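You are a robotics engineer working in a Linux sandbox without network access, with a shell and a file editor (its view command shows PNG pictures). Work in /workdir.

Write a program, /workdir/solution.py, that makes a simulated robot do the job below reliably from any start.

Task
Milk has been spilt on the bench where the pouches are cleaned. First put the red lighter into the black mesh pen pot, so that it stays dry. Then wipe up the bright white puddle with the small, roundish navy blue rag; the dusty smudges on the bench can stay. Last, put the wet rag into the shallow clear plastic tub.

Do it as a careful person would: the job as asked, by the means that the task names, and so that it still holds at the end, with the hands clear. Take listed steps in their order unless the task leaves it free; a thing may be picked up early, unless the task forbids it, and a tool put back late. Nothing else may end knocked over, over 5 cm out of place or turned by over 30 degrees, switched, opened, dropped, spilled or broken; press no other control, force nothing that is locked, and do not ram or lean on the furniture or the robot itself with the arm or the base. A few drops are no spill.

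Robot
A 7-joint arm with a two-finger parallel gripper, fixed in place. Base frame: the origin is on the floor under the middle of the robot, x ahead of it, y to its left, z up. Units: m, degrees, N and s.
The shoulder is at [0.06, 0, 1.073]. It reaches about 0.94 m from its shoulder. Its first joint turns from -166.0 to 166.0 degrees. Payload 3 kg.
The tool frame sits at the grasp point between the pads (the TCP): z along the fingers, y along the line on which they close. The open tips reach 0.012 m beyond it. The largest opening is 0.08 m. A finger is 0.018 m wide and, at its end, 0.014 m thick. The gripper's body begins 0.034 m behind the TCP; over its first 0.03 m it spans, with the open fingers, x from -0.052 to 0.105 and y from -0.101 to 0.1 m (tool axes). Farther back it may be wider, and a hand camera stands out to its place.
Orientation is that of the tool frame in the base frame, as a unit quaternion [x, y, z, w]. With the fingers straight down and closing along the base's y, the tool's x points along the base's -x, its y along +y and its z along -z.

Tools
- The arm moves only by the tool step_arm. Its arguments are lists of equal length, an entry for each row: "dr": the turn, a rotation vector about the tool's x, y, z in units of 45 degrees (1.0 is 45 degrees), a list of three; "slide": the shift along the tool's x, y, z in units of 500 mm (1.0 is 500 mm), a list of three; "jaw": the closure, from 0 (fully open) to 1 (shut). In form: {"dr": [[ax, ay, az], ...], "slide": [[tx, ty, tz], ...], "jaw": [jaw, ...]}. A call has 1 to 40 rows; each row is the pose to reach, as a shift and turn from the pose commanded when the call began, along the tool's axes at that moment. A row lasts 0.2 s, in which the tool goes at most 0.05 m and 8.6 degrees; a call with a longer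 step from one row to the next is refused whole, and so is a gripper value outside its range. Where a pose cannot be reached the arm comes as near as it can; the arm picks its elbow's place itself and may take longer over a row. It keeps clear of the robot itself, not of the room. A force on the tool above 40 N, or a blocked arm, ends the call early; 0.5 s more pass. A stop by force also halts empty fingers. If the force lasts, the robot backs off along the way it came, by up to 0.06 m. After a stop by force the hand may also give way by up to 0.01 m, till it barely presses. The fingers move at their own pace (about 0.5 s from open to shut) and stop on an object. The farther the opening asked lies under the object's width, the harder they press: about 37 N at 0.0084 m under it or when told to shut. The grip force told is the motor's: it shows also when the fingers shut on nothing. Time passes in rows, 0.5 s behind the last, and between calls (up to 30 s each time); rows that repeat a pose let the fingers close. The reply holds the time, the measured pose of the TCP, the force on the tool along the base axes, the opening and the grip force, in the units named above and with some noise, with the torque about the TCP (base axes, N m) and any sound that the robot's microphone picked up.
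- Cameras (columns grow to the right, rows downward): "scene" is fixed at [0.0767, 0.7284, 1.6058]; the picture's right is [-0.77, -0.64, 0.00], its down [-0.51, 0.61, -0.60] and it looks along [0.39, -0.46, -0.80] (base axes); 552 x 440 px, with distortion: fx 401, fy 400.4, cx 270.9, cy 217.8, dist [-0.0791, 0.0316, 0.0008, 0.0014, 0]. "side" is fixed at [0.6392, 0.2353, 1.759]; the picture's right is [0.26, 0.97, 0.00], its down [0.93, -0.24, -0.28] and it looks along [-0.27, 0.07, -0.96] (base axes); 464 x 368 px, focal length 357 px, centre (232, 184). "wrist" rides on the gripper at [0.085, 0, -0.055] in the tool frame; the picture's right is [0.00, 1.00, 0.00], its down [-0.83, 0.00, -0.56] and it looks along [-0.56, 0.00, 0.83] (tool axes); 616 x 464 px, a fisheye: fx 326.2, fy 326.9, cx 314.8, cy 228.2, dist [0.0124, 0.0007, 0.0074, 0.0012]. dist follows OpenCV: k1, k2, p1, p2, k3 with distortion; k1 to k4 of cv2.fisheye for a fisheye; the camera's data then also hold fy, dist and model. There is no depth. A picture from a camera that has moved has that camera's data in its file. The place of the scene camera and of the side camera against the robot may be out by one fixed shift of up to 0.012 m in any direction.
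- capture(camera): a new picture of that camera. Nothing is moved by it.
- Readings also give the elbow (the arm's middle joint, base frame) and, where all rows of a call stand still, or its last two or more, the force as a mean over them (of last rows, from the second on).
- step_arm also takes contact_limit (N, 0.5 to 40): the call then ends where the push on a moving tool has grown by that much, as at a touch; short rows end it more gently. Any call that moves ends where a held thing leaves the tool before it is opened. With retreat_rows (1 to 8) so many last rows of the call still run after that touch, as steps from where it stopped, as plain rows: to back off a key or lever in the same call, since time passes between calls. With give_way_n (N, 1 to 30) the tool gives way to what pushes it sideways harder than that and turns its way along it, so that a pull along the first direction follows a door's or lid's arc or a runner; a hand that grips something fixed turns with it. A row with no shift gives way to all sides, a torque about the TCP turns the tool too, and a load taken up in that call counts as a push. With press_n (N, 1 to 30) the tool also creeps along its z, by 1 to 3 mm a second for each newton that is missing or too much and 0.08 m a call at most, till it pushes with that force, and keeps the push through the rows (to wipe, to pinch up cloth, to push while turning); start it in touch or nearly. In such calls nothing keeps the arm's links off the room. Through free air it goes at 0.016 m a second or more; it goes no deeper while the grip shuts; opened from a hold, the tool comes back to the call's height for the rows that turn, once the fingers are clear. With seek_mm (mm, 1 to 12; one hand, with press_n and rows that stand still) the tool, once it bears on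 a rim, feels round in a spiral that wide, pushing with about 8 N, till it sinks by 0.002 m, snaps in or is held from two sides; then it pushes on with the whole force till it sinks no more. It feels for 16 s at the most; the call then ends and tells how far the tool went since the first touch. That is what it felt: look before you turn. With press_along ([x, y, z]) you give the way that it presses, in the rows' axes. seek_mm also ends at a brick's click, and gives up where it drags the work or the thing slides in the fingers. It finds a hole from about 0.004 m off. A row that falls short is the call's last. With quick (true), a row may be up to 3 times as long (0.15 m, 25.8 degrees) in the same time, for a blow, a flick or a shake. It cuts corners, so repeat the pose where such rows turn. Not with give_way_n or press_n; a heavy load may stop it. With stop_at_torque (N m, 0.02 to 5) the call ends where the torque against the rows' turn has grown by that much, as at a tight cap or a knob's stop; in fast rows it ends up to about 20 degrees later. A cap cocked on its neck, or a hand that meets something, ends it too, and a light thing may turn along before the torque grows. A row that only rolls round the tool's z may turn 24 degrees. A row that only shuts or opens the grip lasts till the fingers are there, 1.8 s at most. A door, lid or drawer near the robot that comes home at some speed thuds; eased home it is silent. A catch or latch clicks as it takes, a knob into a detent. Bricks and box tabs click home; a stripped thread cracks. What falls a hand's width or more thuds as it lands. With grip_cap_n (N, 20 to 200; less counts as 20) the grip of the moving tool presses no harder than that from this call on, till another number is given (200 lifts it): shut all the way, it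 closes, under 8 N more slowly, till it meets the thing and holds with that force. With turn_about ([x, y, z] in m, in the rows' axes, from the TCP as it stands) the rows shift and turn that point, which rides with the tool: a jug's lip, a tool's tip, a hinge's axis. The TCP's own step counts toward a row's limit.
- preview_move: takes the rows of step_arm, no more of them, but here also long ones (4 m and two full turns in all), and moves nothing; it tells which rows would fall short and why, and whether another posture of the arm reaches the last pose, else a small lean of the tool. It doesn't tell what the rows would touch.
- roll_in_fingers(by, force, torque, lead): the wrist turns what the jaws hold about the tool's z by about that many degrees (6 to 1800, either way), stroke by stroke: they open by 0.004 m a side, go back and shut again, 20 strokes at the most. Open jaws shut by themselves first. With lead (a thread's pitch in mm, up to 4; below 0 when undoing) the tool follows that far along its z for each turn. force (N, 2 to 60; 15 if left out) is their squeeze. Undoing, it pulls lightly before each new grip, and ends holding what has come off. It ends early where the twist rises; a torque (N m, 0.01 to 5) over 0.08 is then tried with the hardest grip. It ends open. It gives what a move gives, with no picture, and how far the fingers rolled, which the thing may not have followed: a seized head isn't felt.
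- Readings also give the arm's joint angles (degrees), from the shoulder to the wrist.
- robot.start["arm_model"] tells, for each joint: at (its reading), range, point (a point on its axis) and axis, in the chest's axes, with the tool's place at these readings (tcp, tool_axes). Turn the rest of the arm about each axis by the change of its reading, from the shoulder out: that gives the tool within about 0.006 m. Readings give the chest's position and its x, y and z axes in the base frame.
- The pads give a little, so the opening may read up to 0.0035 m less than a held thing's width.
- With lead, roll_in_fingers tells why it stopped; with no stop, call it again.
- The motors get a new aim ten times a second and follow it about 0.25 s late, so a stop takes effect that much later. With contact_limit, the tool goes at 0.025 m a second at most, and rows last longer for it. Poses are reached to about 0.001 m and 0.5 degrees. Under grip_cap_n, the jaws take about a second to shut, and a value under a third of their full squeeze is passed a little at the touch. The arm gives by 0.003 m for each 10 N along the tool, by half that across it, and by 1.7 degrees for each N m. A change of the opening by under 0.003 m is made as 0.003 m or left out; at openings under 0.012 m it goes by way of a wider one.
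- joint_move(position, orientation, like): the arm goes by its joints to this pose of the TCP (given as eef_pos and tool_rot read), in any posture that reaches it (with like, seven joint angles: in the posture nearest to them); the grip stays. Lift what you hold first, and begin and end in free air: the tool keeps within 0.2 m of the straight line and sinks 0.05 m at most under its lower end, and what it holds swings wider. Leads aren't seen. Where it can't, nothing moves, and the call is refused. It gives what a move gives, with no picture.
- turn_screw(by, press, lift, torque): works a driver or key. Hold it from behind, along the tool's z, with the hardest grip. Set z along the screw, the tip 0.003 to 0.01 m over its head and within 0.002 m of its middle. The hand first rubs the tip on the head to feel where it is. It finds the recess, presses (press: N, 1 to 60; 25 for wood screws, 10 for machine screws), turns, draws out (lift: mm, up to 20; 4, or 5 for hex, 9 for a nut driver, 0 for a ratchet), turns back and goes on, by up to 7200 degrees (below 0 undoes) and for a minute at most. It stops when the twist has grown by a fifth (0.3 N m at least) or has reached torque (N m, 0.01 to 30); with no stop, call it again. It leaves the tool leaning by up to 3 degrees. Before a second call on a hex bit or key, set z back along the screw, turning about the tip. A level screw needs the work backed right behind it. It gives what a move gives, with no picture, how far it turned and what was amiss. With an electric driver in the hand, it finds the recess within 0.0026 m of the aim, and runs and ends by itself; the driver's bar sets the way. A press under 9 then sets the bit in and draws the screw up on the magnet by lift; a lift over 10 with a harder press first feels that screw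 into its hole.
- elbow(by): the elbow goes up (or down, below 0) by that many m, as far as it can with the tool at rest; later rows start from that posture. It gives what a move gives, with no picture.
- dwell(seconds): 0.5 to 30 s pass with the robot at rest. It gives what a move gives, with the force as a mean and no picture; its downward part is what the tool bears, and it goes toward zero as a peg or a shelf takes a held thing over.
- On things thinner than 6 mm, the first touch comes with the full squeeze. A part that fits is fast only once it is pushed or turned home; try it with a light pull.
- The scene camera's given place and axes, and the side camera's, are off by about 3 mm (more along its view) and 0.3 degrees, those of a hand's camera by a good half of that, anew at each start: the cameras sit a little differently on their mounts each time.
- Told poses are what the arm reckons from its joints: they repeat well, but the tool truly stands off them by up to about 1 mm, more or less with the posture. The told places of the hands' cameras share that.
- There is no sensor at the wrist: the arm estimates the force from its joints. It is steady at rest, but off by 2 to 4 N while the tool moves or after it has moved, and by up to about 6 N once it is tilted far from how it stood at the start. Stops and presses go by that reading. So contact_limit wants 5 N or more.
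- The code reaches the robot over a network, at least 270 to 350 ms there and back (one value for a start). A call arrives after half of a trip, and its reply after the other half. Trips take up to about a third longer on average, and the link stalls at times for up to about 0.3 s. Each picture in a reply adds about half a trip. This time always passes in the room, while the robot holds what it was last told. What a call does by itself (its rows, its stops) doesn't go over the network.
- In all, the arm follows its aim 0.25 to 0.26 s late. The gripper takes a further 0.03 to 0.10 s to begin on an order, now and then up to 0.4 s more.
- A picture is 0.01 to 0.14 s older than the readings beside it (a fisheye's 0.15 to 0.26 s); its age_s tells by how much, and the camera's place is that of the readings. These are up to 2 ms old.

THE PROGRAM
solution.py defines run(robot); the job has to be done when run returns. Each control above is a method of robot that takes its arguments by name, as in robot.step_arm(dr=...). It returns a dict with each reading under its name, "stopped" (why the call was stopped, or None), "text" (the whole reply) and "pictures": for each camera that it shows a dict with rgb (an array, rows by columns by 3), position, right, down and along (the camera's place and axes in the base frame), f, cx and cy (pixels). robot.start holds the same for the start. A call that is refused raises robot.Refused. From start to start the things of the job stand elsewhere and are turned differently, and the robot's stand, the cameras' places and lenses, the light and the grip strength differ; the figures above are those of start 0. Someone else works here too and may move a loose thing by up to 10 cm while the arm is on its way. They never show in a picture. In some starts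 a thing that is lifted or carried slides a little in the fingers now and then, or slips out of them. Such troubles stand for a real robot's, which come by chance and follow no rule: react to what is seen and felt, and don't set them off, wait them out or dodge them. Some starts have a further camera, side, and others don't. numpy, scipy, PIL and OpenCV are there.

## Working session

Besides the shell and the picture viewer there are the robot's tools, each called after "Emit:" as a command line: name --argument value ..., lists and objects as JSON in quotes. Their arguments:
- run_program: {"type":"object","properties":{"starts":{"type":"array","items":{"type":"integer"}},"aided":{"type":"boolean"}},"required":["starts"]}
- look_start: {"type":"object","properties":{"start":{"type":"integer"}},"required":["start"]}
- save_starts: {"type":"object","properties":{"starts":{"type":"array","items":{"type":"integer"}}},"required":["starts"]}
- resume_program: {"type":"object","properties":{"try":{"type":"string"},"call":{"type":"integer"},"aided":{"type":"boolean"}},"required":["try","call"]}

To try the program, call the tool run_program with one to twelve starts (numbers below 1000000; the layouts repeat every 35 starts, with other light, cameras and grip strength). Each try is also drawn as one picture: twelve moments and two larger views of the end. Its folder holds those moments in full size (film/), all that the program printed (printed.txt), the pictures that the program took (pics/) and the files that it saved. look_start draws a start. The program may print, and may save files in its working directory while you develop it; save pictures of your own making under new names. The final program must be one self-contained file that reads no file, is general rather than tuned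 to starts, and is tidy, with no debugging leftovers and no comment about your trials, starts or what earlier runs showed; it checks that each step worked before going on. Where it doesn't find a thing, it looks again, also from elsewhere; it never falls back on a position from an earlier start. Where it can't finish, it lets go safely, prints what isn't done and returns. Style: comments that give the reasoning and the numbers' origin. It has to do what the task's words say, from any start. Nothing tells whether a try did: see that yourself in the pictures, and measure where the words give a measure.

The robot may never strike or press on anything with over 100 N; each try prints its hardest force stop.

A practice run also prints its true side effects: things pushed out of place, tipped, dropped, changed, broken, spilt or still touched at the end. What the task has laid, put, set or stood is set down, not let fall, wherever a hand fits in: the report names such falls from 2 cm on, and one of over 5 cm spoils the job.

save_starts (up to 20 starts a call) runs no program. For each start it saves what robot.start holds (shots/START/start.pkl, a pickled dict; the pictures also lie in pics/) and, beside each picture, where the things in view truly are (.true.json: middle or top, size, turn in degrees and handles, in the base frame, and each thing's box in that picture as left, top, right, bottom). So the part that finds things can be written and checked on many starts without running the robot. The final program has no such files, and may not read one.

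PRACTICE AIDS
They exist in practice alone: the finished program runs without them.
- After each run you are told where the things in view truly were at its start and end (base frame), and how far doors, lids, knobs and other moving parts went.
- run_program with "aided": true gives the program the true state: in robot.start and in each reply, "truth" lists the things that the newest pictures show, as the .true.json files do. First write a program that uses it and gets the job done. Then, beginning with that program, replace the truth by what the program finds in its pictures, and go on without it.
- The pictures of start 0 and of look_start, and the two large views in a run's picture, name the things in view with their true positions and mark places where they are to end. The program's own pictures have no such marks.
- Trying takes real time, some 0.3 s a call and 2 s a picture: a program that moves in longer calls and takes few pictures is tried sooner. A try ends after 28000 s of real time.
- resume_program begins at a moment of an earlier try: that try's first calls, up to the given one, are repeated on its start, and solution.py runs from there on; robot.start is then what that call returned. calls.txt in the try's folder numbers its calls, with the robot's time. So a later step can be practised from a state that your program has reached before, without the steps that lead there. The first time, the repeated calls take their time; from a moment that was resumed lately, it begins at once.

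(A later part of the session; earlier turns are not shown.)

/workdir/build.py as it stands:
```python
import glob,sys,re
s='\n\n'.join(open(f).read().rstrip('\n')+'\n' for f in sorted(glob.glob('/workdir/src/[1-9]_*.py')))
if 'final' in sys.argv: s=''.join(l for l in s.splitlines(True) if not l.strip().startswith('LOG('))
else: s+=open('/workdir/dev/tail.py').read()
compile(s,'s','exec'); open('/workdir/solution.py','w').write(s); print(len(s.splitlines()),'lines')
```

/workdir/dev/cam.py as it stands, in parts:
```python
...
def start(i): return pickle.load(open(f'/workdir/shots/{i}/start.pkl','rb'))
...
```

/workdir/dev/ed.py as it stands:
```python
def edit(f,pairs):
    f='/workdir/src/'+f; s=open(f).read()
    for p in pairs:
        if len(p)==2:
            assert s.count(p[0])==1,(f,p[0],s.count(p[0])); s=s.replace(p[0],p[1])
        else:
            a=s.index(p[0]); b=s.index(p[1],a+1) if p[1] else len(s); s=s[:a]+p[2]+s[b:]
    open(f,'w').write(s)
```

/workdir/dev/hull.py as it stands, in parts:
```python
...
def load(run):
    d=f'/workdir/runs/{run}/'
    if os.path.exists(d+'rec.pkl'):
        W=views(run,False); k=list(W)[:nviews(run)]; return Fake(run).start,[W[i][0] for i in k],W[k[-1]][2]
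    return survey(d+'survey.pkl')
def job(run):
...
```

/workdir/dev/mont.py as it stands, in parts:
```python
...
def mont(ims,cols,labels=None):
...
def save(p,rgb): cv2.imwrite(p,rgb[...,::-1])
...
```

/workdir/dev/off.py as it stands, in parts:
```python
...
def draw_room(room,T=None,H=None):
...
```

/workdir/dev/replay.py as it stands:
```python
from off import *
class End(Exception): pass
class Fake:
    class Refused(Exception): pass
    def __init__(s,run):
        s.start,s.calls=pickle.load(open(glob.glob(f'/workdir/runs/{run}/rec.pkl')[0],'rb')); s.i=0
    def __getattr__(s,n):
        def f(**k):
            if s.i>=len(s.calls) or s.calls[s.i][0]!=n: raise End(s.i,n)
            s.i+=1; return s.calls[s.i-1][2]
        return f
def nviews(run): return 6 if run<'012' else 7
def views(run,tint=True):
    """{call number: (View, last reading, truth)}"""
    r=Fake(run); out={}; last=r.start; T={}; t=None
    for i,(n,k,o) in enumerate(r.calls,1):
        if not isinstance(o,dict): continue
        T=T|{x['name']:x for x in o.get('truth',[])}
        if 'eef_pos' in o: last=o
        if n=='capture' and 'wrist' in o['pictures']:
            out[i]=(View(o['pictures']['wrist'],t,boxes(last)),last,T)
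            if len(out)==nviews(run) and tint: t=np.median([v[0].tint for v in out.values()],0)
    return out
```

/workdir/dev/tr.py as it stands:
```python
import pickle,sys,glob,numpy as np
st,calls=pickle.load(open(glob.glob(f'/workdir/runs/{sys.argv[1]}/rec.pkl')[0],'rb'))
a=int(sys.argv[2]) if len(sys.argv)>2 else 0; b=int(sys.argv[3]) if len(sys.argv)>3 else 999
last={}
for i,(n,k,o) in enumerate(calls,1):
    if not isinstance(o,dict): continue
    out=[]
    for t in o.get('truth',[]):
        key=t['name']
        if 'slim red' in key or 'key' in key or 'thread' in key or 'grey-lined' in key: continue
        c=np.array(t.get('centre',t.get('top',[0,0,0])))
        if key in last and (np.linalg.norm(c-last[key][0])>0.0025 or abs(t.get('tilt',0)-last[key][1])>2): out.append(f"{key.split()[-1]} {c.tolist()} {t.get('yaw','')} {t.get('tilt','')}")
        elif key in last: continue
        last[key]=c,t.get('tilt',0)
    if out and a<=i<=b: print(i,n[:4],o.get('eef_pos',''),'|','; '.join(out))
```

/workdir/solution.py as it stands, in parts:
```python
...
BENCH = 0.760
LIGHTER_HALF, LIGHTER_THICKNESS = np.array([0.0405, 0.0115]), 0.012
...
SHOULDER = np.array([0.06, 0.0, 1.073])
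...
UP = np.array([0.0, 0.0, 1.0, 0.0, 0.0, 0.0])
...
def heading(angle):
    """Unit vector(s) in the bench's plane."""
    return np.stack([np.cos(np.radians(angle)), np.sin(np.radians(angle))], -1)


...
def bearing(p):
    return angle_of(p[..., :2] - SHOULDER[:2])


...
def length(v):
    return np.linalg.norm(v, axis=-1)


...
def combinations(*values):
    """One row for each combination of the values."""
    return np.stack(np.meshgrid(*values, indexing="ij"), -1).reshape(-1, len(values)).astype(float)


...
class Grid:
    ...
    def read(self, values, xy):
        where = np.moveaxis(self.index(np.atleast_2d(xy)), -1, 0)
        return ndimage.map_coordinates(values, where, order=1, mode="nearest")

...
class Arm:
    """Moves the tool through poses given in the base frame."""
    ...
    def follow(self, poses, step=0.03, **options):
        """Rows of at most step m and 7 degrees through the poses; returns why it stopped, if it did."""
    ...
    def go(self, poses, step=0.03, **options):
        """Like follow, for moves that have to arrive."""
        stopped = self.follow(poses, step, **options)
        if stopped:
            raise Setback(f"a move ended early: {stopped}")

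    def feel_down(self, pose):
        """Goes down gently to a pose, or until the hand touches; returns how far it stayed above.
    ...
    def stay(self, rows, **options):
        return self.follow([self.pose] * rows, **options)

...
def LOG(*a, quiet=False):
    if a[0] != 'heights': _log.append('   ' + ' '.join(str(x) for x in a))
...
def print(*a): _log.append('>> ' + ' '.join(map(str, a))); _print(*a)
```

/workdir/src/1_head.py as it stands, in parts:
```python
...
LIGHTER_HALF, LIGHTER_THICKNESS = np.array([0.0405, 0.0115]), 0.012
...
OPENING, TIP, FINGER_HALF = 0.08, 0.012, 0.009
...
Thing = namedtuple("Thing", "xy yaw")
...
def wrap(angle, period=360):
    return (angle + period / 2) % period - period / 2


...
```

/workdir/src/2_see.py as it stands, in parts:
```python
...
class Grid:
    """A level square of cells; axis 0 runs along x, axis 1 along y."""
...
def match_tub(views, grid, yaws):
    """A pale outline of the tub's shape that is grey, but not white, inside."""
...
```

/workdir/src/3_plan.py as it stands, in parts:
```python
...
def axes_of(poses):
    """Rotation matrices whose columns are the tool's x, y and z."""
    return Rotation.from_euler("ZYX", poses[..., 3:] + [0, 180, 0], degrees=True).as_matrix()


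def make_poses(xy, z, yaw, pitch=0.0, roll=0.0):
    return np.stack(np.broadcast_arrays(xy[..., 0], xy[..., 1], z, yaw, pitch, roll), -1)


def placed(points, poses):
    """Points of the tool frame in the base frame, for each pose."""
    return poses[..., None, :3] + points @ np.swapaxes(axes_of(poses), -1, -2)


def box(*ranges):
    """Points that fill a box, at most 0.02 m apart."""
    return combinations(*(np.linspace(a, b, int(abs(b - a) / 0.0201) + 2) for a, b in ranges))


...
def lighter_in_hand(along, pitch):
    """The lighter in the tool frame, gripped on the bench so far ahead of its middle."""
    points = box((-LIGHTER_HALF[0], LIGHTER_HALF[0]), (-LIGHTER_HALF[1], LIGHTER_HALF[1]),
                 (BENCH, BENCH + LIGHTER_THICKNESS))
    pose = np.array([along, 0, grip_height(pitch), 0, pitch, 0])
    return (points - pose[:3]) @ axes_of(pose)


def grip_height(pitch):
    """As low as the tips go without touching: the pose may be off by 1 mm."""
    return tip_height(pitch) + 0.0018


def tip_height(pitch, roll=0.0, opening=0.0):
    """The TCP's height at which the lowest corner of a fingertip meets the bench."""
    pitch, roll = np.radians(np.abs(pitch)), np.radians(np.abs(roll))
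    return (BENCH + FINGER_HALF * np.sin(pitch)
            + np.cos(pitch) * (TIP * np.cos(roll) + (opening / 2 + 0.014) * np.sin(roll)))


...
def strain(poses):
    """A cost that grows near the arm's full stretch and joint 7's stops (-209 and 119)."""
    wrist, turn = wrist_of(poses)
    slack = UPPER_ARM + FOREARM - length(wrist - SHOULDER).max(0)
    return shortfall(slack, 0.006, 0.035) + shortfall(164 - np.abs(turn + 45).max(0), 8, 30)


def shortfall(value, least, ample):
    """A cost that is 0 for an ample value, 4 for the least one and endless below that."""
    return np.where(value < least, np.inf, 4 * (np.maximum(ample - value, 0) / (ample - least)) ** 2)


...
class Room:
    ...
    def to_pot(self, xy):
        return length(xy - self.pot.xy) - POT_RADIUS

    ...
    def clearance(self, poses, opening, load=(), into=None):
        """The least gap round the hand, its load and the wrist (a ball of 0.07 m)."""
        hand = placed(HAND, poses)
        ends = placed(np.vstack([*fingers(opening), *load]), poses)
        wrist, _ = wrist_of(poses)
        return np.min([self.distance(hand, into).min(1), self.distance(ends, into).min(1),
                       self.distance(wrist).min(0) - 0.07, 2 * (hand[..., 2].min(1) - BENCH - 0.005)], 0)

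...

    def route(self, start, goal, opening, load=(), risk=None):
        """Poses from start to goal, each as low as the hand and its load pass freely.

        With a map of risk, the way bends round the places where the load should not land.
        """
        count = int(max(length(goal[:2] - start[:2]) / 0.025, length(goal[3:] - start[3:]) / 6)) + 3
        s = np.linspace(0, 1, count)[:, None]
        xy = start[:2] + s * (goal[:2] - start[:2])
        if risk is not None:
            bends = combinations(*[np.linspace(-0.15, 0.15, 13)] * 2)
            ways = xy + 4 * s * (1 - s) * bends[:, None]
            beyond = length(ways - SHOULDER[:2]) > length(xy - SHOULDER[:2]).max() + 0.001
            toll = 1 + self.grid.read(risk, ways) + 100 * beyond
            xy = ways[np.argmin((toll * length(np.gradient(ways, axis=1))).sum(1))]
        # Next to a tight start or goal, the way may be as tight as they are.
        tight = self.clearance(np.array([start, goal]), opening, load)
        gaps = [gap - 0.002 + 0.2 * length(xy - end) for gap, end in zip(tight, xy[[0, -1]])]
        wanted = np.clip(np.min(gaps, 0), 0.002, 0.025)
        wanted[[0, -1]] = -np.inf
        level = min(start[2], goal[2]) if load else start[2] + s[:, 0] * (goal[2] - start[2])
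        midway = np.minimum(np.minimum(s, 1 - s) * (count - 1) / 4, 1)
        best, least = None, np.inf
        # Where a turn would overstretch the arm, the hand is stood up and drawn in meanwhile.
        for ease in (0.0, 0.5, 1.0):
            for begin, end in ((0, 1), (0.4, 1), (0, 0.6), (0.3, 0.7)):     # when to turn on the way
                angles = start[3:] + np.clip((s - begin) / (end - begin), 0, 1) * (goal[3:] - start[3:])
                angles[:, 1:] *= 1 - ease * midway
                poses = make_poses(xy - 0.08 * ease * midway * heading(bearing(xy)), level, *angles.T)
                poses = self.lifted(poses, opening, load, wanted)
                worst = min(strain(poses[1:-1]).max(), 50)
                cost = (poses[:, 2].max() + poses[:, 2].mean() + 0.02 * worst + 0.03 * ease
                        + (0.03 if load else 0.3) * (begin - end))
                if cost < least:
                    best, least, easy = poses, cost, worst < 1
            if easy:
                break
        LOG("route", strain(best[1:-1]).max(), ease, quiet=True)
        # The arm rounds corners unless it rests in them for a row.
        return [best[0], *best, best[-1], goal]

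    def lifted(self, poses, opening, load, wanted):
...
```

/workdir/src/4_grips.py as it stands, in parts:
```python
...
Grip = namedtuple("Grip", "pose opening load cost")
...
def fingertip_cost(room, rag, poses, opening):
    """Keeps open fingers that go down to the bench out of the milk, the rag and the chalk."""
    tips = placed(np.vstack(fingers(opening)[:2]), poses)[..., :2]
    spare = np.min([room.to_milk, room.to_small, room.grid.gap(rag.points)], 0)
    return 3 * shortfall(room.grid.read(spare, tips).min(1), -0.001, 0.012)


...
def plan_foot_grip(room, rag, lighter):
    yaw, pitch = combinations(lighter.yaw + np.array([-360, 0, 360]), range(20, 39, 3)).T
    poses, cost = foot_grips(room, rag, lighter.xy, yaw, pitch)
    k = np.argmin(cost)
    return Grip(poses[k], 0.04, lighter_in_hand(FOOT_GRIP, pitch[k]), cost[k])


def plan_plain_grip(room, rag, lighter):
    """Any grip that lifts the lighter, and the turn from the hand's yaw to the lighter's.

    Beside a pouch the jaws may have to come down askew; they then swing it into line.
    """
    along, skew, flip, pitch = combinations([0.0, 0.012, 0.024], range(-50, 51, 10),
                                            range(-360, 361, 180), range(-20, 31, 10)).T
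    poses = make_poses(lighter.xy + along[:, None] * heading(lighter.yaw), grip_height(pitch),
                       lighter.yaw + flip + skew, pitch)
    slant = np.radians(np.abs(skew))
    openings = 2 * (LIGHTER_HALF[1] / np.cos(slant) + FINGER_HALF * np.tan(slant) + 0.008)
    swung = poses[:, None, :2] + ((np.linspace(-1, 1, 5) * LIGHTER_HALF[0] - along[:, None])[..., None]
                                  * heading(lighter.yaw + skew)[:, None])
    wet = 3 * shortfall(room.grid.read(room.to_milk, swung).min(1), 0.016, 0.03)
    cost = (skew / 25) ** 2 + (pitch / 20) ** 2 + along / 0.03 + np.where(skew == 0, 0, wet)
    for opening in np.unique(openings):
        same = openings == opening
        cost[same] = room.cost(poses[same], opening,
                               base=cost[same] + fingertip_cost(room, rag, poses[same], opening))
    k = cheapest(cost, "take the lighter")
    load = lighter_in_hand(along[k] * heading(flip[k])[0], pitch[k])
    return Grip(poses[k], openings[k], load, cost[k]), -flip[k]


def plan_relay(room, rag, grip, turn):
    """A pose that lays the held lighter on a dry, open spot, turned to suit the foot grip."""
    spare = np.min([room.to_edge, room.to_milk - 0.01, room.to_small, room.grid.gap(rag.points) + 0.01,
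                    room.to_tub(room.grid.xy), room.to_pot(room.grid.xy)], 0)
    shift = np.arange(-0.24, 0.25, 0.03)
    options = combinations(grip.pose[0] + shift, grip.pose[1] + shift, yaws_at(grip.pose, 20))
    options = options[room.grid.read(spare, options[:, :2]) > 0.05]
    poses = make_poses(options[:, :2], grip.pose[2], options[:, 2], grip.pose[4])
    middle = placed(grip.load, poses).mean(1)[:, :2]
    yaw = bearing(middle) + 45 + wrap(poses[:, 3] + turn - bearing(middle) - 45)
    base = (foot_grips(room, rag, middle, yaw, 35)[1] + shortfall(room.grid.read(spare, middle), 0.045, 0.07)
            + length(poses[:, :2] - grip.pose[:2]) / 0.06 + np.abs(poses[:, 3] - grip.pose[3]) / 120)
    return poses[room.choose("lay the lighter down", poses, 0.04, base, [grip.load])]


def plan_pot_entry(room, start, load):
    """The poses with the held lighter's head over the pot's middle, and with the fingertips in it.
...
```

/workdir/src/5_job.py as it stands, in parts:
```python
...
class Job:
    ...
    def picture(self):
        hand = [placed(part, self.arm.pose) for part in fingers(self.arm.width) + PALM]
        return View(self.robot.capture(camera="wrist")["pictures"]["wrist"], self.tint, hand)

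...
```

```bash
cd /workdir/dev && python - <<'E'
from ed import edit
edit('3_plan.py',[("    def route(self",None,'''    def route(self, start, goal, opening, load=(), risk=None):
        """Poses from start to goal, each as low as the hand and its load pass freely.

        With a map of risk, the way bends round the places where the load should not land.
        """
        s = np.linspace(0, 1, 41)[:, None]
        xy = start[:2] + s * (goal[:2] - start[:2])
        if risk is not None:
            bends = combinations(*[np.linspace(-0.15, 0.15, 13)] * 2)
            ways = xy + 4 * s * (1 - s) * bends[:, None]
            beyond = length(ways - SHOULDER[:2]) > length(xy - SHOULDER[:2]).max() + 0.001
            toll = 1 + self.grid.read(risk, ways) + 100 * beyond
            xy = ways[np.argmin((toll * length(np.gradient(ways, axis=1))).sum(1))]
        level = min(start[2], goal[2]) if load else start[2] + s[:, 0] * (goal[2] - start[2])
        midway = np.minimum(5 * np.minimum(s, 1 - s), 1)
        best, least = None, np.inf
        # Where a turn would overstretch the arm, the hand is stood up and drawn in meanwhile.
        for ease in (0.0, 0.5, 1.0):
            for begin, end in ((0, 1), (0.4, 1), (0, 0.6), (0.3, 0.7)):     # when to turn on the way
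                angles = start[3:] + np.clip((s - begin) / (end - begin), 0, 1) * (goal[3:] - start[3:])
                angles[:, 1:] *= 1 - ease * midway
                poses = spaced(make_poses(xy - 0.08 * ease * midway * heading(bearing(xy)), level, *angles.T))
                poses[[0, -1]] = start, goal
                poses = self.lifted(poses, opening, load)
                strains = np.minimum(strain(poses), 50)
                added = max(strains.max() - strains[[0, -1]].clip(0, 4).max(), 0) + strains.mean()
                cost = (poses[:, 2].max() + poses[:, 2].mean() + 0.02 * added + 0.03 * ease
                        + (0.03 if load else 0.3) * (begin - end))
                if cost < least:
                    best, least, easy = poses, cost, added < 1.5
            if easy:
                break
        LOG("route", strain(best[1:-1]).max(), ease, self.clearance(best, opening, load).min(), quiet=True)
        # The arm rounds corners unless it rests in them for a row.
        return [best[0], *best, best[-1], goal]

    def lifted(self, poses, opening, load):
        """The poses of a way, raised until each has a gap of 0.025 m.

        Next to a tight start or goal, the way may be nearly as tight as they are.
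        """
        ends = poses[[0, -1]]
        wanted = np.min([gap - 0.002 + 0.2 * length(poses[:, :2] - end[:2])
                         for gap, end in zip(self.clearance(ends, opening, load), ends)], 0).clip(None, 0.025)
        for part in load:
            poses[:, 2] += np.maximum(BENCH + 0.015 - placed(part, poses)[..., 2].min(1), 0)
        steps = low = np.arange(len(poses))
        while len(low):
            low = low[(self.clearance(poses[low], opening, load) < wanted[low]) & (poses[low, 2] < BENCH + 0.35)]
            poses[low, 2] += 0.01
        # Each height is reached one pose early, by a ramp of at most 0.03 m a pose.
        poses[:, 2] = (ndimage.maximum_filter1d(poses[:, 2], 3) - 0.03 * np.abs(steps - steps[:, None])).max(1)
        return poses
'''),
("def box(*ranges):",'''def spaced(poses):
    """The same way in even steps of at most 0.025 m and 6 degrees."""
    steps = np.diff(poses, axis=0, prepend=poses[:1])
    along = np.cumsum(np.maximum(length(steps[:, :3]) / 0.025, length(steps[:, 3:]) / 6) + 1e-6)
    even = np.linspace(0, along[-1], int(along[-1]) + 3)
    return np.stack([np.interp(even, along, column) for column in poses.T], 1)


def box(*ranges):''')])
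E
cd ..; python build.py; cat >> solution.py <<'E'
def run(robot):
    arm=Arm(robot)
    def tr():
        o=robot.capture(camera='wrist'); T={t['name']:t for t in o['truth']}; print(arm.pose, T['gas lighter']['centre'],T['gas lighter']['yaw'],T['gas lighter']['tilt'], T.get('lighter key')); return T['gas lighter']
    xy=np.array([0.312,0.661]); yaw=162
    arm.follow([np.array([.3,.6,1.0,52,0,0])],.04)
    for pitch,hy,way,force,op in ((-15,52,-110,4,0.0),(0,72,-100,4,0.02),(10,160,-160,3,0.0),(-25,110,20,5,0.0)):
        p=make_poses(xy+0.007*heading(yaw),tip_height(pitch)+LIGHTER_THICKNESS,hy,pitch)
        arm.opening=op; arm.go([p+.04*UP]); arm.feel_down(p+.001*UP); arm.stay(4,press_n=force)
        print(arm.follow([arm.pose+np.r_[.05*heading(way),0,0,0,0]],.008,press_n=force))
        arm.follow([arm.pose+.04*UP],.015); t=tr(); print('want',xy+.05*heading(way)); xy=np.array(t['centre'][:2]); yaw=t['yaw']
E
```

```text
1319 lines
```

Emit:
resume_program --try "012_start5" --call 13 --aided true

```text
start 5: the program ran to its end; ended at 67 s after 25 calls; force stops 0; side effects: none; picture: runs/013_start5/film.png
truly, at the start (base frame, m): gas lighter middle [0.312, 0.661, 0.766], turned 162.0 degrees; pen pot middle [0.397, 0.402, 0.809], turned 46.0 degrees; navy wiping rag middle [0.489, 0.578, 0.761], its own corners [[0.425, 0.542, 0.761], [0.468, 0.504, 0.761], [0.567, 0.567, 0.761], [0.488, 0.654, 0.761]], 100% lying open; clear plastic tub middle [0.607, 0.276, 0.782], turned 101.0 degrees; small toothbrush for seams middle [0.692, 0.1, 0.764], turned -45.0 degrees; wooden toggle middle [0.707, 0.142, 0.762], turned -45.0 degrees
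truly, at the end (base frame, m): gas lighter middle [0.309, 0.642, 0.766], turned 158.0 degrees; pen pot middle [0.397, 0.402, 0.809], turned 46.0 degrees; navy wiping rag middle [0.489, 0.578, 0.761], its own corners [[0.425, 0.542, 0.761], [0.468, 0.504, 0.761], [0.567, 0.567, 0.761], [0.488, 0.654, 0.761]], 100% lying open; clear plastic tub middle [0.607, 0.276, 0.782], turned 101.0 degrees; lighter key middle [0.345, 0.634, 0.766], slid to -0.0 (shut 0.0, open 0.005); black-lined red pouch middle [0.344, 0.759, 0.828]; tailor's chalk middle [0.429, 0.5, 0.763], turned 35.0 degrees; spray bottle middle [0.229, 0.933, 0.823], turned 93.0 degrees; cord end middle [0.052, 0.813, 0.762], turned 22.0 degrees; grey-lined red pouch middle [-0.008, 0.851, 0.847]; narrow teal pouch middle [0.672, 0.753, 0.81]; grey-lined red pouch middle [-0.007, 0.866, 0.79]; deep teal pouch middle [0.683, 0.517, 0.87]; slim red pouch middle [0.709, 0.62, 0.778]; shallow teal pouch middle [0.72, 0.591, 0.82]
truly, parts that move: lighter key slides from 0 (shut) to 5 (open) mm: -0 at the start, -0 to -0 on the way, -0 at the end
None
[  0.289    0.6163   0.8224  52.1658 -14.8992   0.1322] [0.305, 0.645, 0.766] 157.0 0 {'name': 'lighter key', 'centre': [0.341, 0.637, 0.766], 'moves': 'slides', 'axis': [-0.92, 0.39, 0.0], 'now': -0.0, 'shut_open': [0.0, 0.005]}
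want [0.2949 0.614 ]
None
[ 0.2901  0.5986  0.8219 72.0211 -0.0927  0.0674] [0.304, 0.637, 0.766] 157.0 0 {'name': 'lighter key', 'centre': [0.339, 0.629, 0.766], 'moves': 'slides', 'axis': [-0.92, 0.39, 0.0], 'now': -0.0, 'shut_open': [0.0, 0.005]}
want [0.2963 0.5958]
None
[  0.2498   0.6224   0.8248 160.098   10.1113   0.1432] [0.267, 0.625, 0.766] 159.0 0 {'name': 'lighter key', 'centre': [0.303, 0.617, 0.766], 'moves': 'slides', 'axis': [-0.93, 0.36, 0.0], 'now': -0.0, 'shut_open': [0.0, 0.005]}
want [0.257  0.6199]
None
[  0.3074   0.6436   0.8256 110.1645 -25.1001   0.2351] [0.309, 0.642, 0.766] 158.0 0 {'name': 'lighter key', 'centre': [0.345, 0.634, 0.766], 'moves': 'slides', 'axis': [-0.93, 0.38, 0.0], 'now': -0.0, 'shut_open': [0.0, 0.005]}
want [0.314  0.6421]
```

```bash
cd /workdir/dev && python - <<'E'
import json,glob,numpy as np
for d in sorted(glob.glob('/workdir/shots/*'),key=lambda s:int(s.split('/')[-1]) if s.split('/')[-1].isdigit() else -1):
    T={}
    for f in glob.glob(d+'/**/*.true.json',recursive=True):
        x=json.load(open(f)); x=x if isinstance(x,list) else x.get('things',x.get('truth'))
        for t in x: T[t['name']]=t
    if 'gas lighter' not in T or 'navy wiping rag' not in T: print(d,'-'); continue
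    rag=np.array(T['navy wiping rag']['centre'][:2]); L=T['gas lighter']; p=np.array(L['centre'][:2])-rag
    a=np.array([-.24,.219]); u=np.array([.79,-.61]); n=np.array([-.61,-.79])
    print(d.split('/')[-1],np.round(p,3),'along %.3f dist %.3f angle %.0f'%((p-a)@u,(p-a)@n,(L['yaw']+37.7+90)%180-90), 'puddle %.3f'%np.linalg.norm(p-[-.278,.056]))
E
for s in 2 6 8 14; do python tr.py 012_start$s 13 22 | head -1; done
```

```text
0 [-0.159  0.029] along 0.180 dist 0.101 angle 53 puddle 0.122
1 [-0.326 -0.017] along 0.076 dist 0.239 angle 16 puddle 0.087
2 [-0.213 -0.021] along 0.168 dist 0.173 angle -36 puddle 0.101
3 [-0.159 -0.053] along 0.230 dist 0.165 angle 73 puddle 0.161
4 [-0.128  0.005] along 0.219 dist 0.101 angle -63 puddle 0.158
5 [-0.177  0.083] along 0.133 dist 0.069 angle 20 puddle 0.105
6 [-0.186 -0.041] along 0.201 dist 0.172 angle 20 puddle 0.134
7 [-0.125 -0.01 ] along 0.231 dist 0.111 angle 22 puddle 0.167
8 [-0.203 -0.003] along 0.165 dist 0.153 angle -88 puddle 0.095
9 [-0.117  0.   ] along 0.231 dist 0.098 angle 51 puddle 0.170
10 [-0.268 -0.061] along 0.149 dist 0.238 angle 87 puddle 0.117
11 [-0.146  0.066] along 0.168 dist 0.064 angle 45 puddle 0.132
12 [-0.188 -0.019] along 0.186 dist 0.156 angle 38 puddle 0.117
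13 [-0.247 -0.026] along 0.144 dist 0.198 angle 80 puddle 0.088
14 [-0.223 -0.019] along 0.159 dist 0.178 angle 57 puddle 0.093
15 [-0.12   0.018] along 0.217 dist 0.086 angle 90 puddle 0.163
16 [-0.163  0.073] along 0.150 dist 0.068 angle -89 puddle 0.116
17 [-0.17  -0.011] along 0.196 dist 0.139 angle 46 puddle 0.127
18 [-0.209 -0.027] along 0.175 dist 0.175 angle -5 puddle 0.108
19 [-0.246 -0.055] along 0.162 dist 0.220 angle 33 puddle 0.116
70 [-0.159  0.029] along 0.180 dist 0.101 angle 53 puddle 0.122
71 [-0.327 -0.017] along 0.075 dist 0.240 angle 16 puddle 0.088
72 [-0.212 -0.021] along 0.169 dist 0.173 angle -36 puddle 0.101
73 [-0.159 -0.053] along 0.230 dist 0.165 angle 73 puddle 0.161
74 [-0.128  0.005] along 0.219 dist 0.101 angle -63 puddle 0.158
75 [-0.177  0.083] along 0.133 dist 0.069 angle 20 puddle 0.105
76 [-0.185 -0.042] along 0.203 dist 0.173 angle 20 puddle 0.135
77 [-0.125 -0.011] along 0.231 dist 0.112 angle 22 puddle 0.167
78 [-0.203 -0.002] along 0.164 dist 0.152 angle -88 puddle 0.095
79 [-0.116 -0.001] along 0.232 dist 0.098 angle 51 puddle 0.172
80 [-0.267 -0.062] along 0.150 dist 0.238 angle 87 puddle 0.119
81 [-0.146  0.066] along 0.168 dist 0.064 angle 45 puddle 0.132
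82 [-0.188 -0.019] along 0.186 dist 0.156 angle 38 puddle 0.117
83 [-0.246 -0.026] along 0.145 dist 0.197 angle 80 puddle 0.088
84 [-0.223 -0.019] along 0.159 dist 0.178 angle 57 puddle 0.093
85 [-0.12   0.018] along 0.217 dist 0.086 angle 90 puddle 0.163
86 [-0.164  0.072] along 0.150 dist 0.070 angle -89 puddle 0.115
87 [-0.17  -0.012] along 0.196 dist 0.140 angle 46 puddle 0.128
88 [-0.209 -0.027] along 0.175 dist 0.175 angle -5 puddle 0.108
89 [-0.246 -0.055] along 0.162 dist 0.220 angle 33 puddle 0.116
20 step [0.3808, 0.5918, 0.799] | lighter [0.381, 0.592, 0.791] -74.0 1
15 step [0.4161, 0.5453, 0.8218] | lighter [0.381, 0.515, 0.766] 172.0 0
15 step [0.3413, 0.554, 0.8216] | lighter [0.391, 0.622, 0.766] -122.0 0
15 step [0.3044, 0.4778, 0.8203] | lighter [0.36, 0.538, 0.766] 179.0 0
```

```bash
cd /workdir/dev && python - <<'E'
from ed import edit
edit('4_grips.py',[("def plan_plain_grip(","def plan_relay",'''def plan_plain_grip(room, rag, lighter):
    """Any grip that lifts the lighter, and the turn from the hand's yaw to the lighter's.

    Beside a pouch the jaws may have to come down askew; they then swing it into line.
    """
    along, skew, flip, pitch = combinations([0.0, 0.012, 0.024], range(-30, 31, 10),
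                                            range(-360, 361, 180), range(-20, 31, 10)).T
    poses = make_poses(lighter.xy + along[:, None] * heading(lighter.yaw), grip_height(pitch),
                       lighter.yaw + flip + skew, pitch)
    swung = poses[:, None, :2] + ((np.linspace(-1, 1, 5) * LIGHTER_HALF[0] - along[:, None])[..., None]
                                  * heading(lighter.yaw + skew)[:, None])
    spare = room.grid.read(np.minimum(room.to_milk, room.to_tall), swung).min(1)
    base = ((skew / 20) ** 2 + (pitch / 20) ** 2 + along / 0.03 + fingertip_cost(room, rag, poses, 0.052)
            + np.where(skew == 0, 0, 2 * shortfall(spare, 0.016, 0.03)))
    cost = room.cost(poses, 0.052, base=base)
    k = np.argmin(cost)
    return Grip(poses[k], 0.052, lighter_in_hand(along[k] * heading(flip[k])[0], pitch[k]), cost[k]), -flip[k]


def plan_nudge(room, rag, lighter):
    """Two poses between which the shut fingertips push the lighter sideways into the open, and the cost."""
    along, side, skew, flip, pitch = combinations([-0.015, 0.0, 0.015, 0.03], [-90, 90], range(-30, 31, 10),
                                                  range(-360, 361, 180), range(-28, 29, 7)).T
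    way = heading(lighter.yaw + side + skew)
    # The tips (0.018 by 0.028 m) come down 0.003 m short of the lighter's flank.
    behind = LIGHTER_HALF[1] + 0.003 + np.abs(heading(skew)) @ [FINGER_HALF, 0.014]
    xy = lighter.xy + along[:, None] * heading(lighter.yaw) - behind[:, None] * heading(lighter.yaw + side)
    poses = make_poses(xy, grip_height(pitch), lighter.yaw + side + skew + flip, pitch)
    poses[:, :2] -= (axes_of(poses) @ [0, 0, TIP])[:, :2]
    pushed = (lighter.xy + 0.035 * way[:, None]
              + np.linspace(-1, 1, 5)[:, None] * LIGHTER_HALF[0] * heading(lighter.yaw))
    spare = np.min([room.to_milk, room.to_small, room.to_edge, room.to_pot(room.grid.xy)], 0)
    gain = room.grid.read(room.to_tall, pushed[:, 2]) - room.grid.read(room.to_tall, lighter.xy)
    base = (np.abs(along) / 0.015 + (skew / 30) ** 2 + (pitch / 28) ** 2 + shortfall(gain, 0.01, 0.03)
            + shortfall(room.grid.read(spare, pushed).min(1), 0.02, 0.035) + fingertip_cost(room, rag, poses, 0.0))
    cost = room.cost(poses, 0.0, base=base)
    k = np.argmin(cost)
    return poses[k], poses[k] + np.pad(0.038 * way[k], (0, 4)), cost[k]


''')])
E
cat > mc.py <<'E'
from hull import *
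for run in sys.argv[1:]:
  j,V,T=job(run); rag=np.array(T['navy wiping rag']['centre'][:2]); print(run)
  for al in (.11,.17):
    for d in (.058,.066,.08):
      out=[]
      for ang in (-180,-160,-135,-90,-45,-20,0,20,45,90,135,160):
        L=Thing(rag+[-.24,.219]+al*np.array([.79,-.61])+d*np.array([-.61,-.79]),wrap(ang-37.7))
        out.append('%3.0f/%3.0f/%3.0f'%(plan_foot_grip(j.room,j.rag,L).cost,plan_plain_grip(j.room,j.rag,L)[0].cost,plan_nudge(j.room,j.rag,L)[2]))
      print(al,'%.3f'%d,'|'.join(out).replace('inf','  -').replace(' ',''))
E
python mc.py 012_start5 012_start4 012_start7;  python hull.py 012_start{5,7,2,3,4,6,8,9,12,13,14,15} | sed 's/| lighter.*pot *[0-9]*//'
```

```text
012_start5
0.11 0.058 -/-/9|-/-/-|5/12/-|6/1/-|-/8/5|-/-/6|-/-/9|-/-/-|-/12/-|-/2/-|-/12/7|-/-/6
0.11 0.066 -/-/-|-/15/-|5/7/-|9/1/16|-/3/7|-/11/6|-/-/13|-/-/-|-/8/-|-/1/-|-/5/7|-/-/6
0.11 0.080 -/-/-|-/-/-|10/9/-|13/0/16|-/3/-|-/5/-|-/-/-|-/-/-|-/-/-|-/0/16|-/3/-|-/15/-
0.17 0.058 -/-/6|-/-/5|6/13/3|2/1/-|-/1/4|-/3/6|-/7/6|-/-/5|-/13/5|-/2/-|-/3/6|-/6/6
0.17 0.066 -/-/4|-/16/4|2/5/3|2/1/11|-/1/3|-/2/4|-/5/4|-/-/4|-/5/3|-/1/-|-/1/3|-/3/5
0.17 0.080 -/8/1|-/7/1|0/2/1|1/0/7|-/0/2|-/1/1|-/4/1|-/9/1|-/2/1|-/0/10|-/0/2|-/2/1
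012_start4
0.11 0.058 -/-/11|-/-/-|-/-/-|1/1/-|-/13/9|-/-/7|-/-/11|-/-/-|-/-/-|-/3/-|-/-/-|-/-/8
0.11 0.066 -/-/-|-/-/-|-/12/-|7/1/17|-/5/-|-/16/7|-/-/-|-/-/-|-/15/-|-/1/-|-/7/-|-/-/7
0.11 0.080 -/-/-|-/-/-|15/-/-|11/0/17|-/4/-|-/7/-|-/-/-|-/-/-|-/-/-|-/0/17|-/4/-|-/13/-
0.17 0.058 -/-/5|-/-/5|6/9/4|2/1/-|-/1/4|-/4/5|-/8/5|-/-/5|-/9/5|-/2/-|-/5/6|-/6/5
0.17 0.066 -/-/4|-/-/4|2/4/3|1/1/12|-/1/3|-/2/4|-/6/4|-/-/4|-/4/3|-/1/-|-/1/4|-/4/4
0.17 0.080 -/10/1|-/7/1|0/2/1|2/0/6|-/0/2|-/2/1|-/4/1|-/11/1|-/2/1|-/0/11|-/0/2|-/3/1
012_start7
0.11 0.058 -/-/9|-/-/-|-/18/-|4/1/-|-/7/6|-/-/6|-/-/9|-/-/-|-/18/-|-/2/-|-/10/7|-/-/6
0.11 0.066 -/-/-|-/-/-|-/11/-|10/1/20|-/2/-|-/9/7|-/-/-|-/-/-|-/12/-|-/1/-|-/3/-|-/-/7
0.11 0.080 -/-/-|-/-/-|13/16/-|12/0/18|-/5/-|-/5/-|-/-/-|-/-/-|-/-/-|-/0/20|-/5/-|-/14/-
0.17 0.058 -/11/4|-/-/5|4/9/3|1/1/11|-/1/4|2/2/4|-/6/4|-/-/5|-/9/5|-/2/-|-/2/5|-/4/5
0.17 0.066 -/10/4|-/12/4|1/3/3|1/1/8|-/1/3|2/2/3|-/4/4|-/14/4|-/4/3|-/1/-|-/1/3|-/3/4
0.17 0.080 -/6/1|-/6/1|0/1/1|1/0/5|-/0/2|2/1/1|7/3/1|-/9/1|-/2/1|-/0/7|-/0/2|-/2/1
012_start5   edge    -2    -5 top    -4   -24 | out30 hi    19    23 lo    19    23  tub 3.9 [0. 0.] z0.804 0 [0. 0.]
012_start7   edge     1    -4 top   -10   -23 | out30 hi     8    24 lo     8    24  tub 6.8 [0. 0.] z0.784 50 [0. 0.]
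012_start2   edge    -1    -4 top    -9   -21 | out30 hi    10    21 lo    10    21  tub 3.9 [0. 0.] z0.804 0 [0. 0.]
012_start3   edge    -3    -6 top    -8   -23 | out30 hi    14    22 lo    14    22  tub 4.0 [0. 0.] z0.804 0 [0. 0.]
012_start4   edge     1    -5 top    -3   -22 | out30 hi    -2    18 lo    -2    18  tub 3.7 [0. 0.] z0.804 0 [0. 0.]
012_start6   edge    -1    -4 top    -0   -22 | out30 hi    22    25 lo    22    25  tub 3.5 [0. 0.] z0.804 0 [0. 0.]
012_start8   edge    -3    -4 top    -5   -24 | out30 hi    23    24 lo    23    24  tub 3.6 [0. 0.] z0.804 0 [0. 0.]
012_start9   edge    -0    -2 top    -3   -21 | out30 hi    25    27 lo    25    26  tub 6.6 [0. 0.] z0.784 50 [0. 0.]
012_start12  edge     1    -2 top   -12   -21 | out30 hi    17    25 lo    17    25  tub 3.7 [0. 0.] z0.804 0 [0. 0.]
012_start13  edge     3   -12 top    -3   -25 | out30 hi     6    15 lo     6    14  NO TUB
012_start14  edge    -3    -5 top    -4   -23 | out30 hi    22    24 lo    22    24  tub 4.4 [0. 0.] z0.784 0 [0. 0.]
012_start15  edge    -2    -6 top   -10   -23 | out30 hi    10    20 lo    10    20  tub 3.9 [0. 0.] z0.804 -0 [0. 0.]
```

```bash
cd /workdir/dev && cat > show.py <<'E'
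from hull import *
j,V,T=job(sys.argv[1])
ims=[np.where(v.solid[...,None]&v.free[...,None],v.picture['rgb']//2+np.uint8([0,100,0]),v.picture['rgb']) for v in V]
save('a.png',cv2.resize(mont([draw_room(j.room,T)[:464]]+ims,4),None,fx=.8,fy=.8,interpolation=cv2.INTER_AREA))
print(j.centre,[v.eye for v in V])
E
python show.py 012_start13
```

```text
[0.4828 0.604 ] [array([0.5114, 0.2928, 1.1504]), array([0.3704, 0.4389, 1.1521]), array([0.1814, 0.5221, 1.1515]), array([0.2076, 0.7544, 1.1502]), array([0.4091, 0.6818, 1.1502]), array([0.5842, 0.5606, 1.1518]), array([0.7186, 0.3972, 1.1519])]
```

View /workdir/dev/a.png

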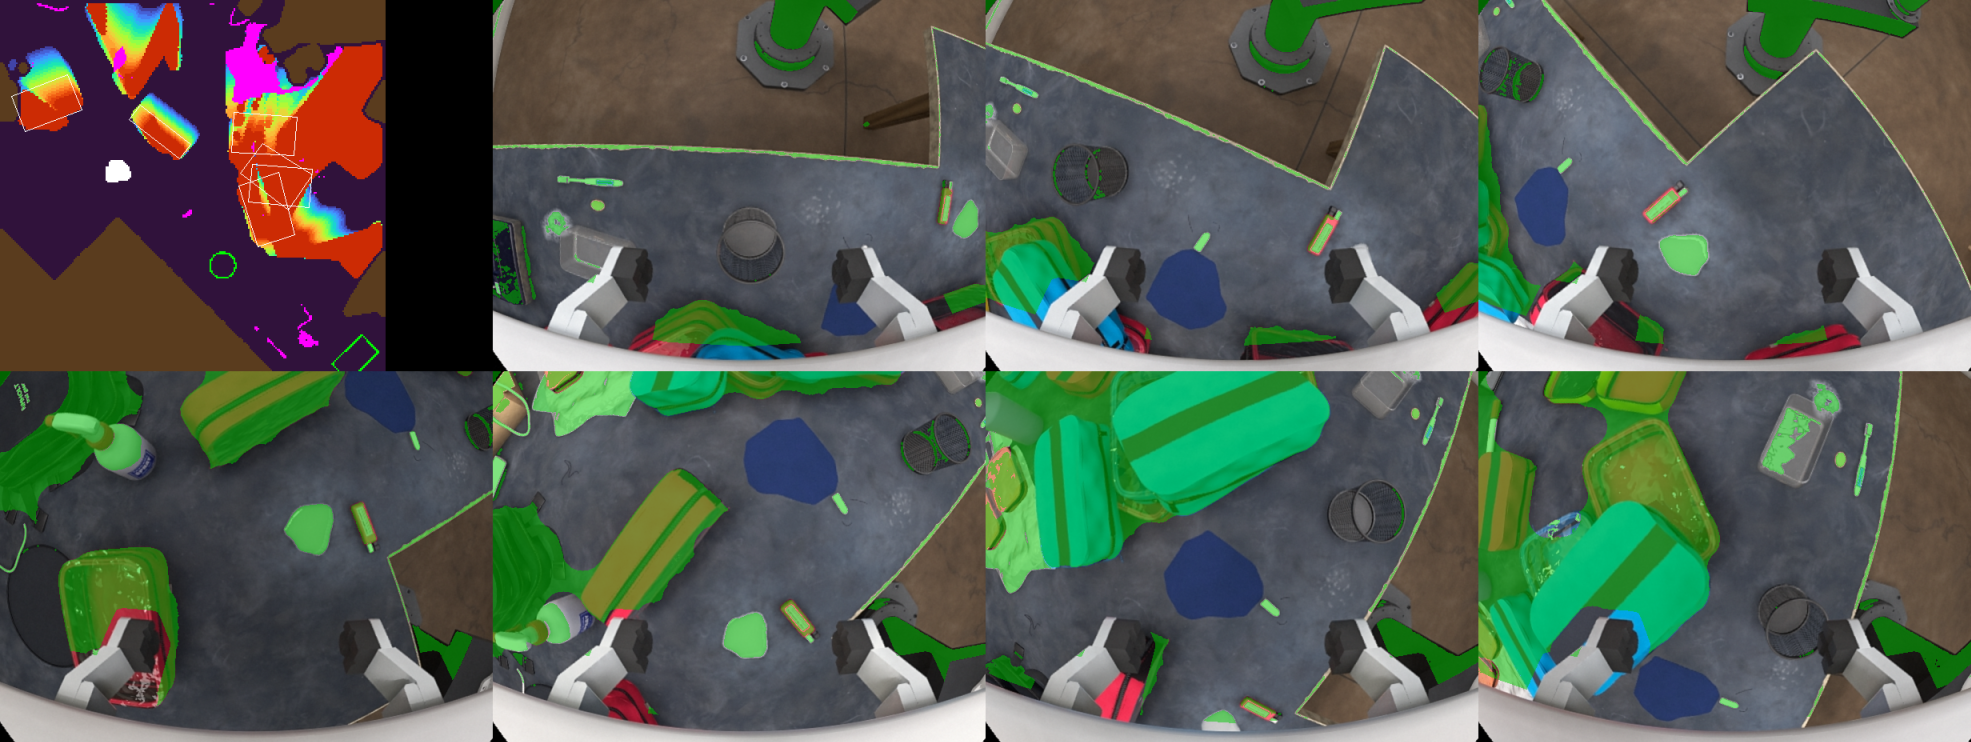

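```bash
cd /workdir/dev && cat > t4.py <<'E'
from hull import *
import off
def one(run):
    st,V,T=load(run); t=T['clear plastic tub']; c=np.array(t['centre'][:2]); rag=np.array(T['navy wiping rag']['centre'][:2])
    rough=match_tub(V,Grid(c,.1,.003),range(0,180,6))[1]
    f,sc=match_tub(V,Grid(c,.1,.001),t['yaw']+np.arange(-3,4))
    single=[match_tub([v],Grid(c,.1,.0015),[t['yaw']])[1] for v in V]
    w=off.within_reach; off.within_reach=lambda xy:w(xy)&(length(xy-c)>.08)
    g,fs=match_tub(V,Grid(rag,.68,.003),range(0,180,6)); g,fs2=match_tub(V,Grid(g.xy,.1,.001),g.yaw+np.arange(-5,6)); off.within_reach=w
    return f"{run:12s} r{length(c-SHOULDER[:2]):.2f} b{bearing(c)-bearing(rag):.0f} true {rough:.2f} {sc:.2f} err {length(f.xy-c)*1000:.0f} false {fs:.2f} {fs2:.2f} at {np.round(g.xy-rag,2)} single {np.round(single,2)}"
if __name__=='__main__':
    with Pool(2) as p: print('\n'.join(p.map(one,sys.argv[1:])))
E
python t4.py 012_start{5,7,2,3,4,6,8,9,12,13,14,15} 011_start19 010_start51
```

```text
012_start5   r0.61 b-27 true 0.72 0.73 err 2 false 0.63 0.61 at [ 0.5 -0.5] single [0.84 0.8  0.68 0.32 0.69 0.81 0.82]
012_start7   r0.73 b-29 true 0.55 0.54 err 3 false 0.15 0.14 at [ 0.08 -0.43] single [0.09 0.56 0.79 0.63 0.58 0.6  0.  ]
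012_start2   r0.73 b-24 true 0.69 0.69 err 1 false 0.14 0.09 at [-0.11  0.17] single [0.   0.75 0.84 0.83 0.82 0.65 0.  ]
012_start3   r0.73 b-25 true 0.63 0.71 err 3 false 0.15 0.16 at [ 0.14 -0.4 ] single [0.85 0.77 0.41 0.   0.61 0.84 0.81]
012_start4   r0.71 b-24 true 0.57 0.53 err 1 false 0.15 0.11 at [-0.12  0.19] single [0.49 0.78 0.92 0.83 0.81 0.49 0.  ]
012_start6   r0.71 b-20 true 0.68 0.75 err 1 false 0.12 0.13 at [-0.01 -0.31] single [0.   0.87 0.92 0.88 0.87 0.73 0.  ]
012_start8   r0.75 b-27 true 0.62 0.63 err 4 false 0.18 0.07 at [-0.16  0.21] single [0.81 0.77 0.66 0.29 0.49 0.7  0.89]
012_start9   r0.69 b-12 true 0.66 0.67 err 3 false 0.16 0.16 at [-0.21 -0.18] single [0.72 0.75 0.82 0.69 0.82 0.71 0.72]
012_start12  r0.69 b-27 true 0.63 0.56 err 4 false 0.17 0.22 at [ 0.06 -0.43] single [0.   0.75 0.77 0.61 0.63 0.62 0.  ]
012_start13  r0.78 b-35 true 0.54 0.57 err 1 false 0.69 0.68 at [ 0.47 -0.53] single [0.61 0.4  0.53 0.   0.6  0.57 0.84]
012_start14  r0.66 b-17 true 0.66 0.72 err 0 false 0.22 0.19 at [ 0.16 -0.19] single [0.64 0.78 0.87 0.79 0.47 0.74 0.62]
012_start15  r0.75 b-23 true 0.68 0.69 err 1 false 0.16 0.16 at [-0.05 -0.3 ] single [0.88 0.76 0.   0.   0.54 0.71 0.81]
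011_start19  r0.81 b-10 true 0.38 0.46 err 2 false 0.13 0.07 at [-0.12  0.21] single [0.44 0.44 0.46 0.76 0.74 0.49]
010_start51  r0.74 b-19 true 0.61 0.68 err 3 false 0.17 0.16 at [-0.12  0.21] single [0.   0.61 0.72 0.74 0.76 0.  ]
```

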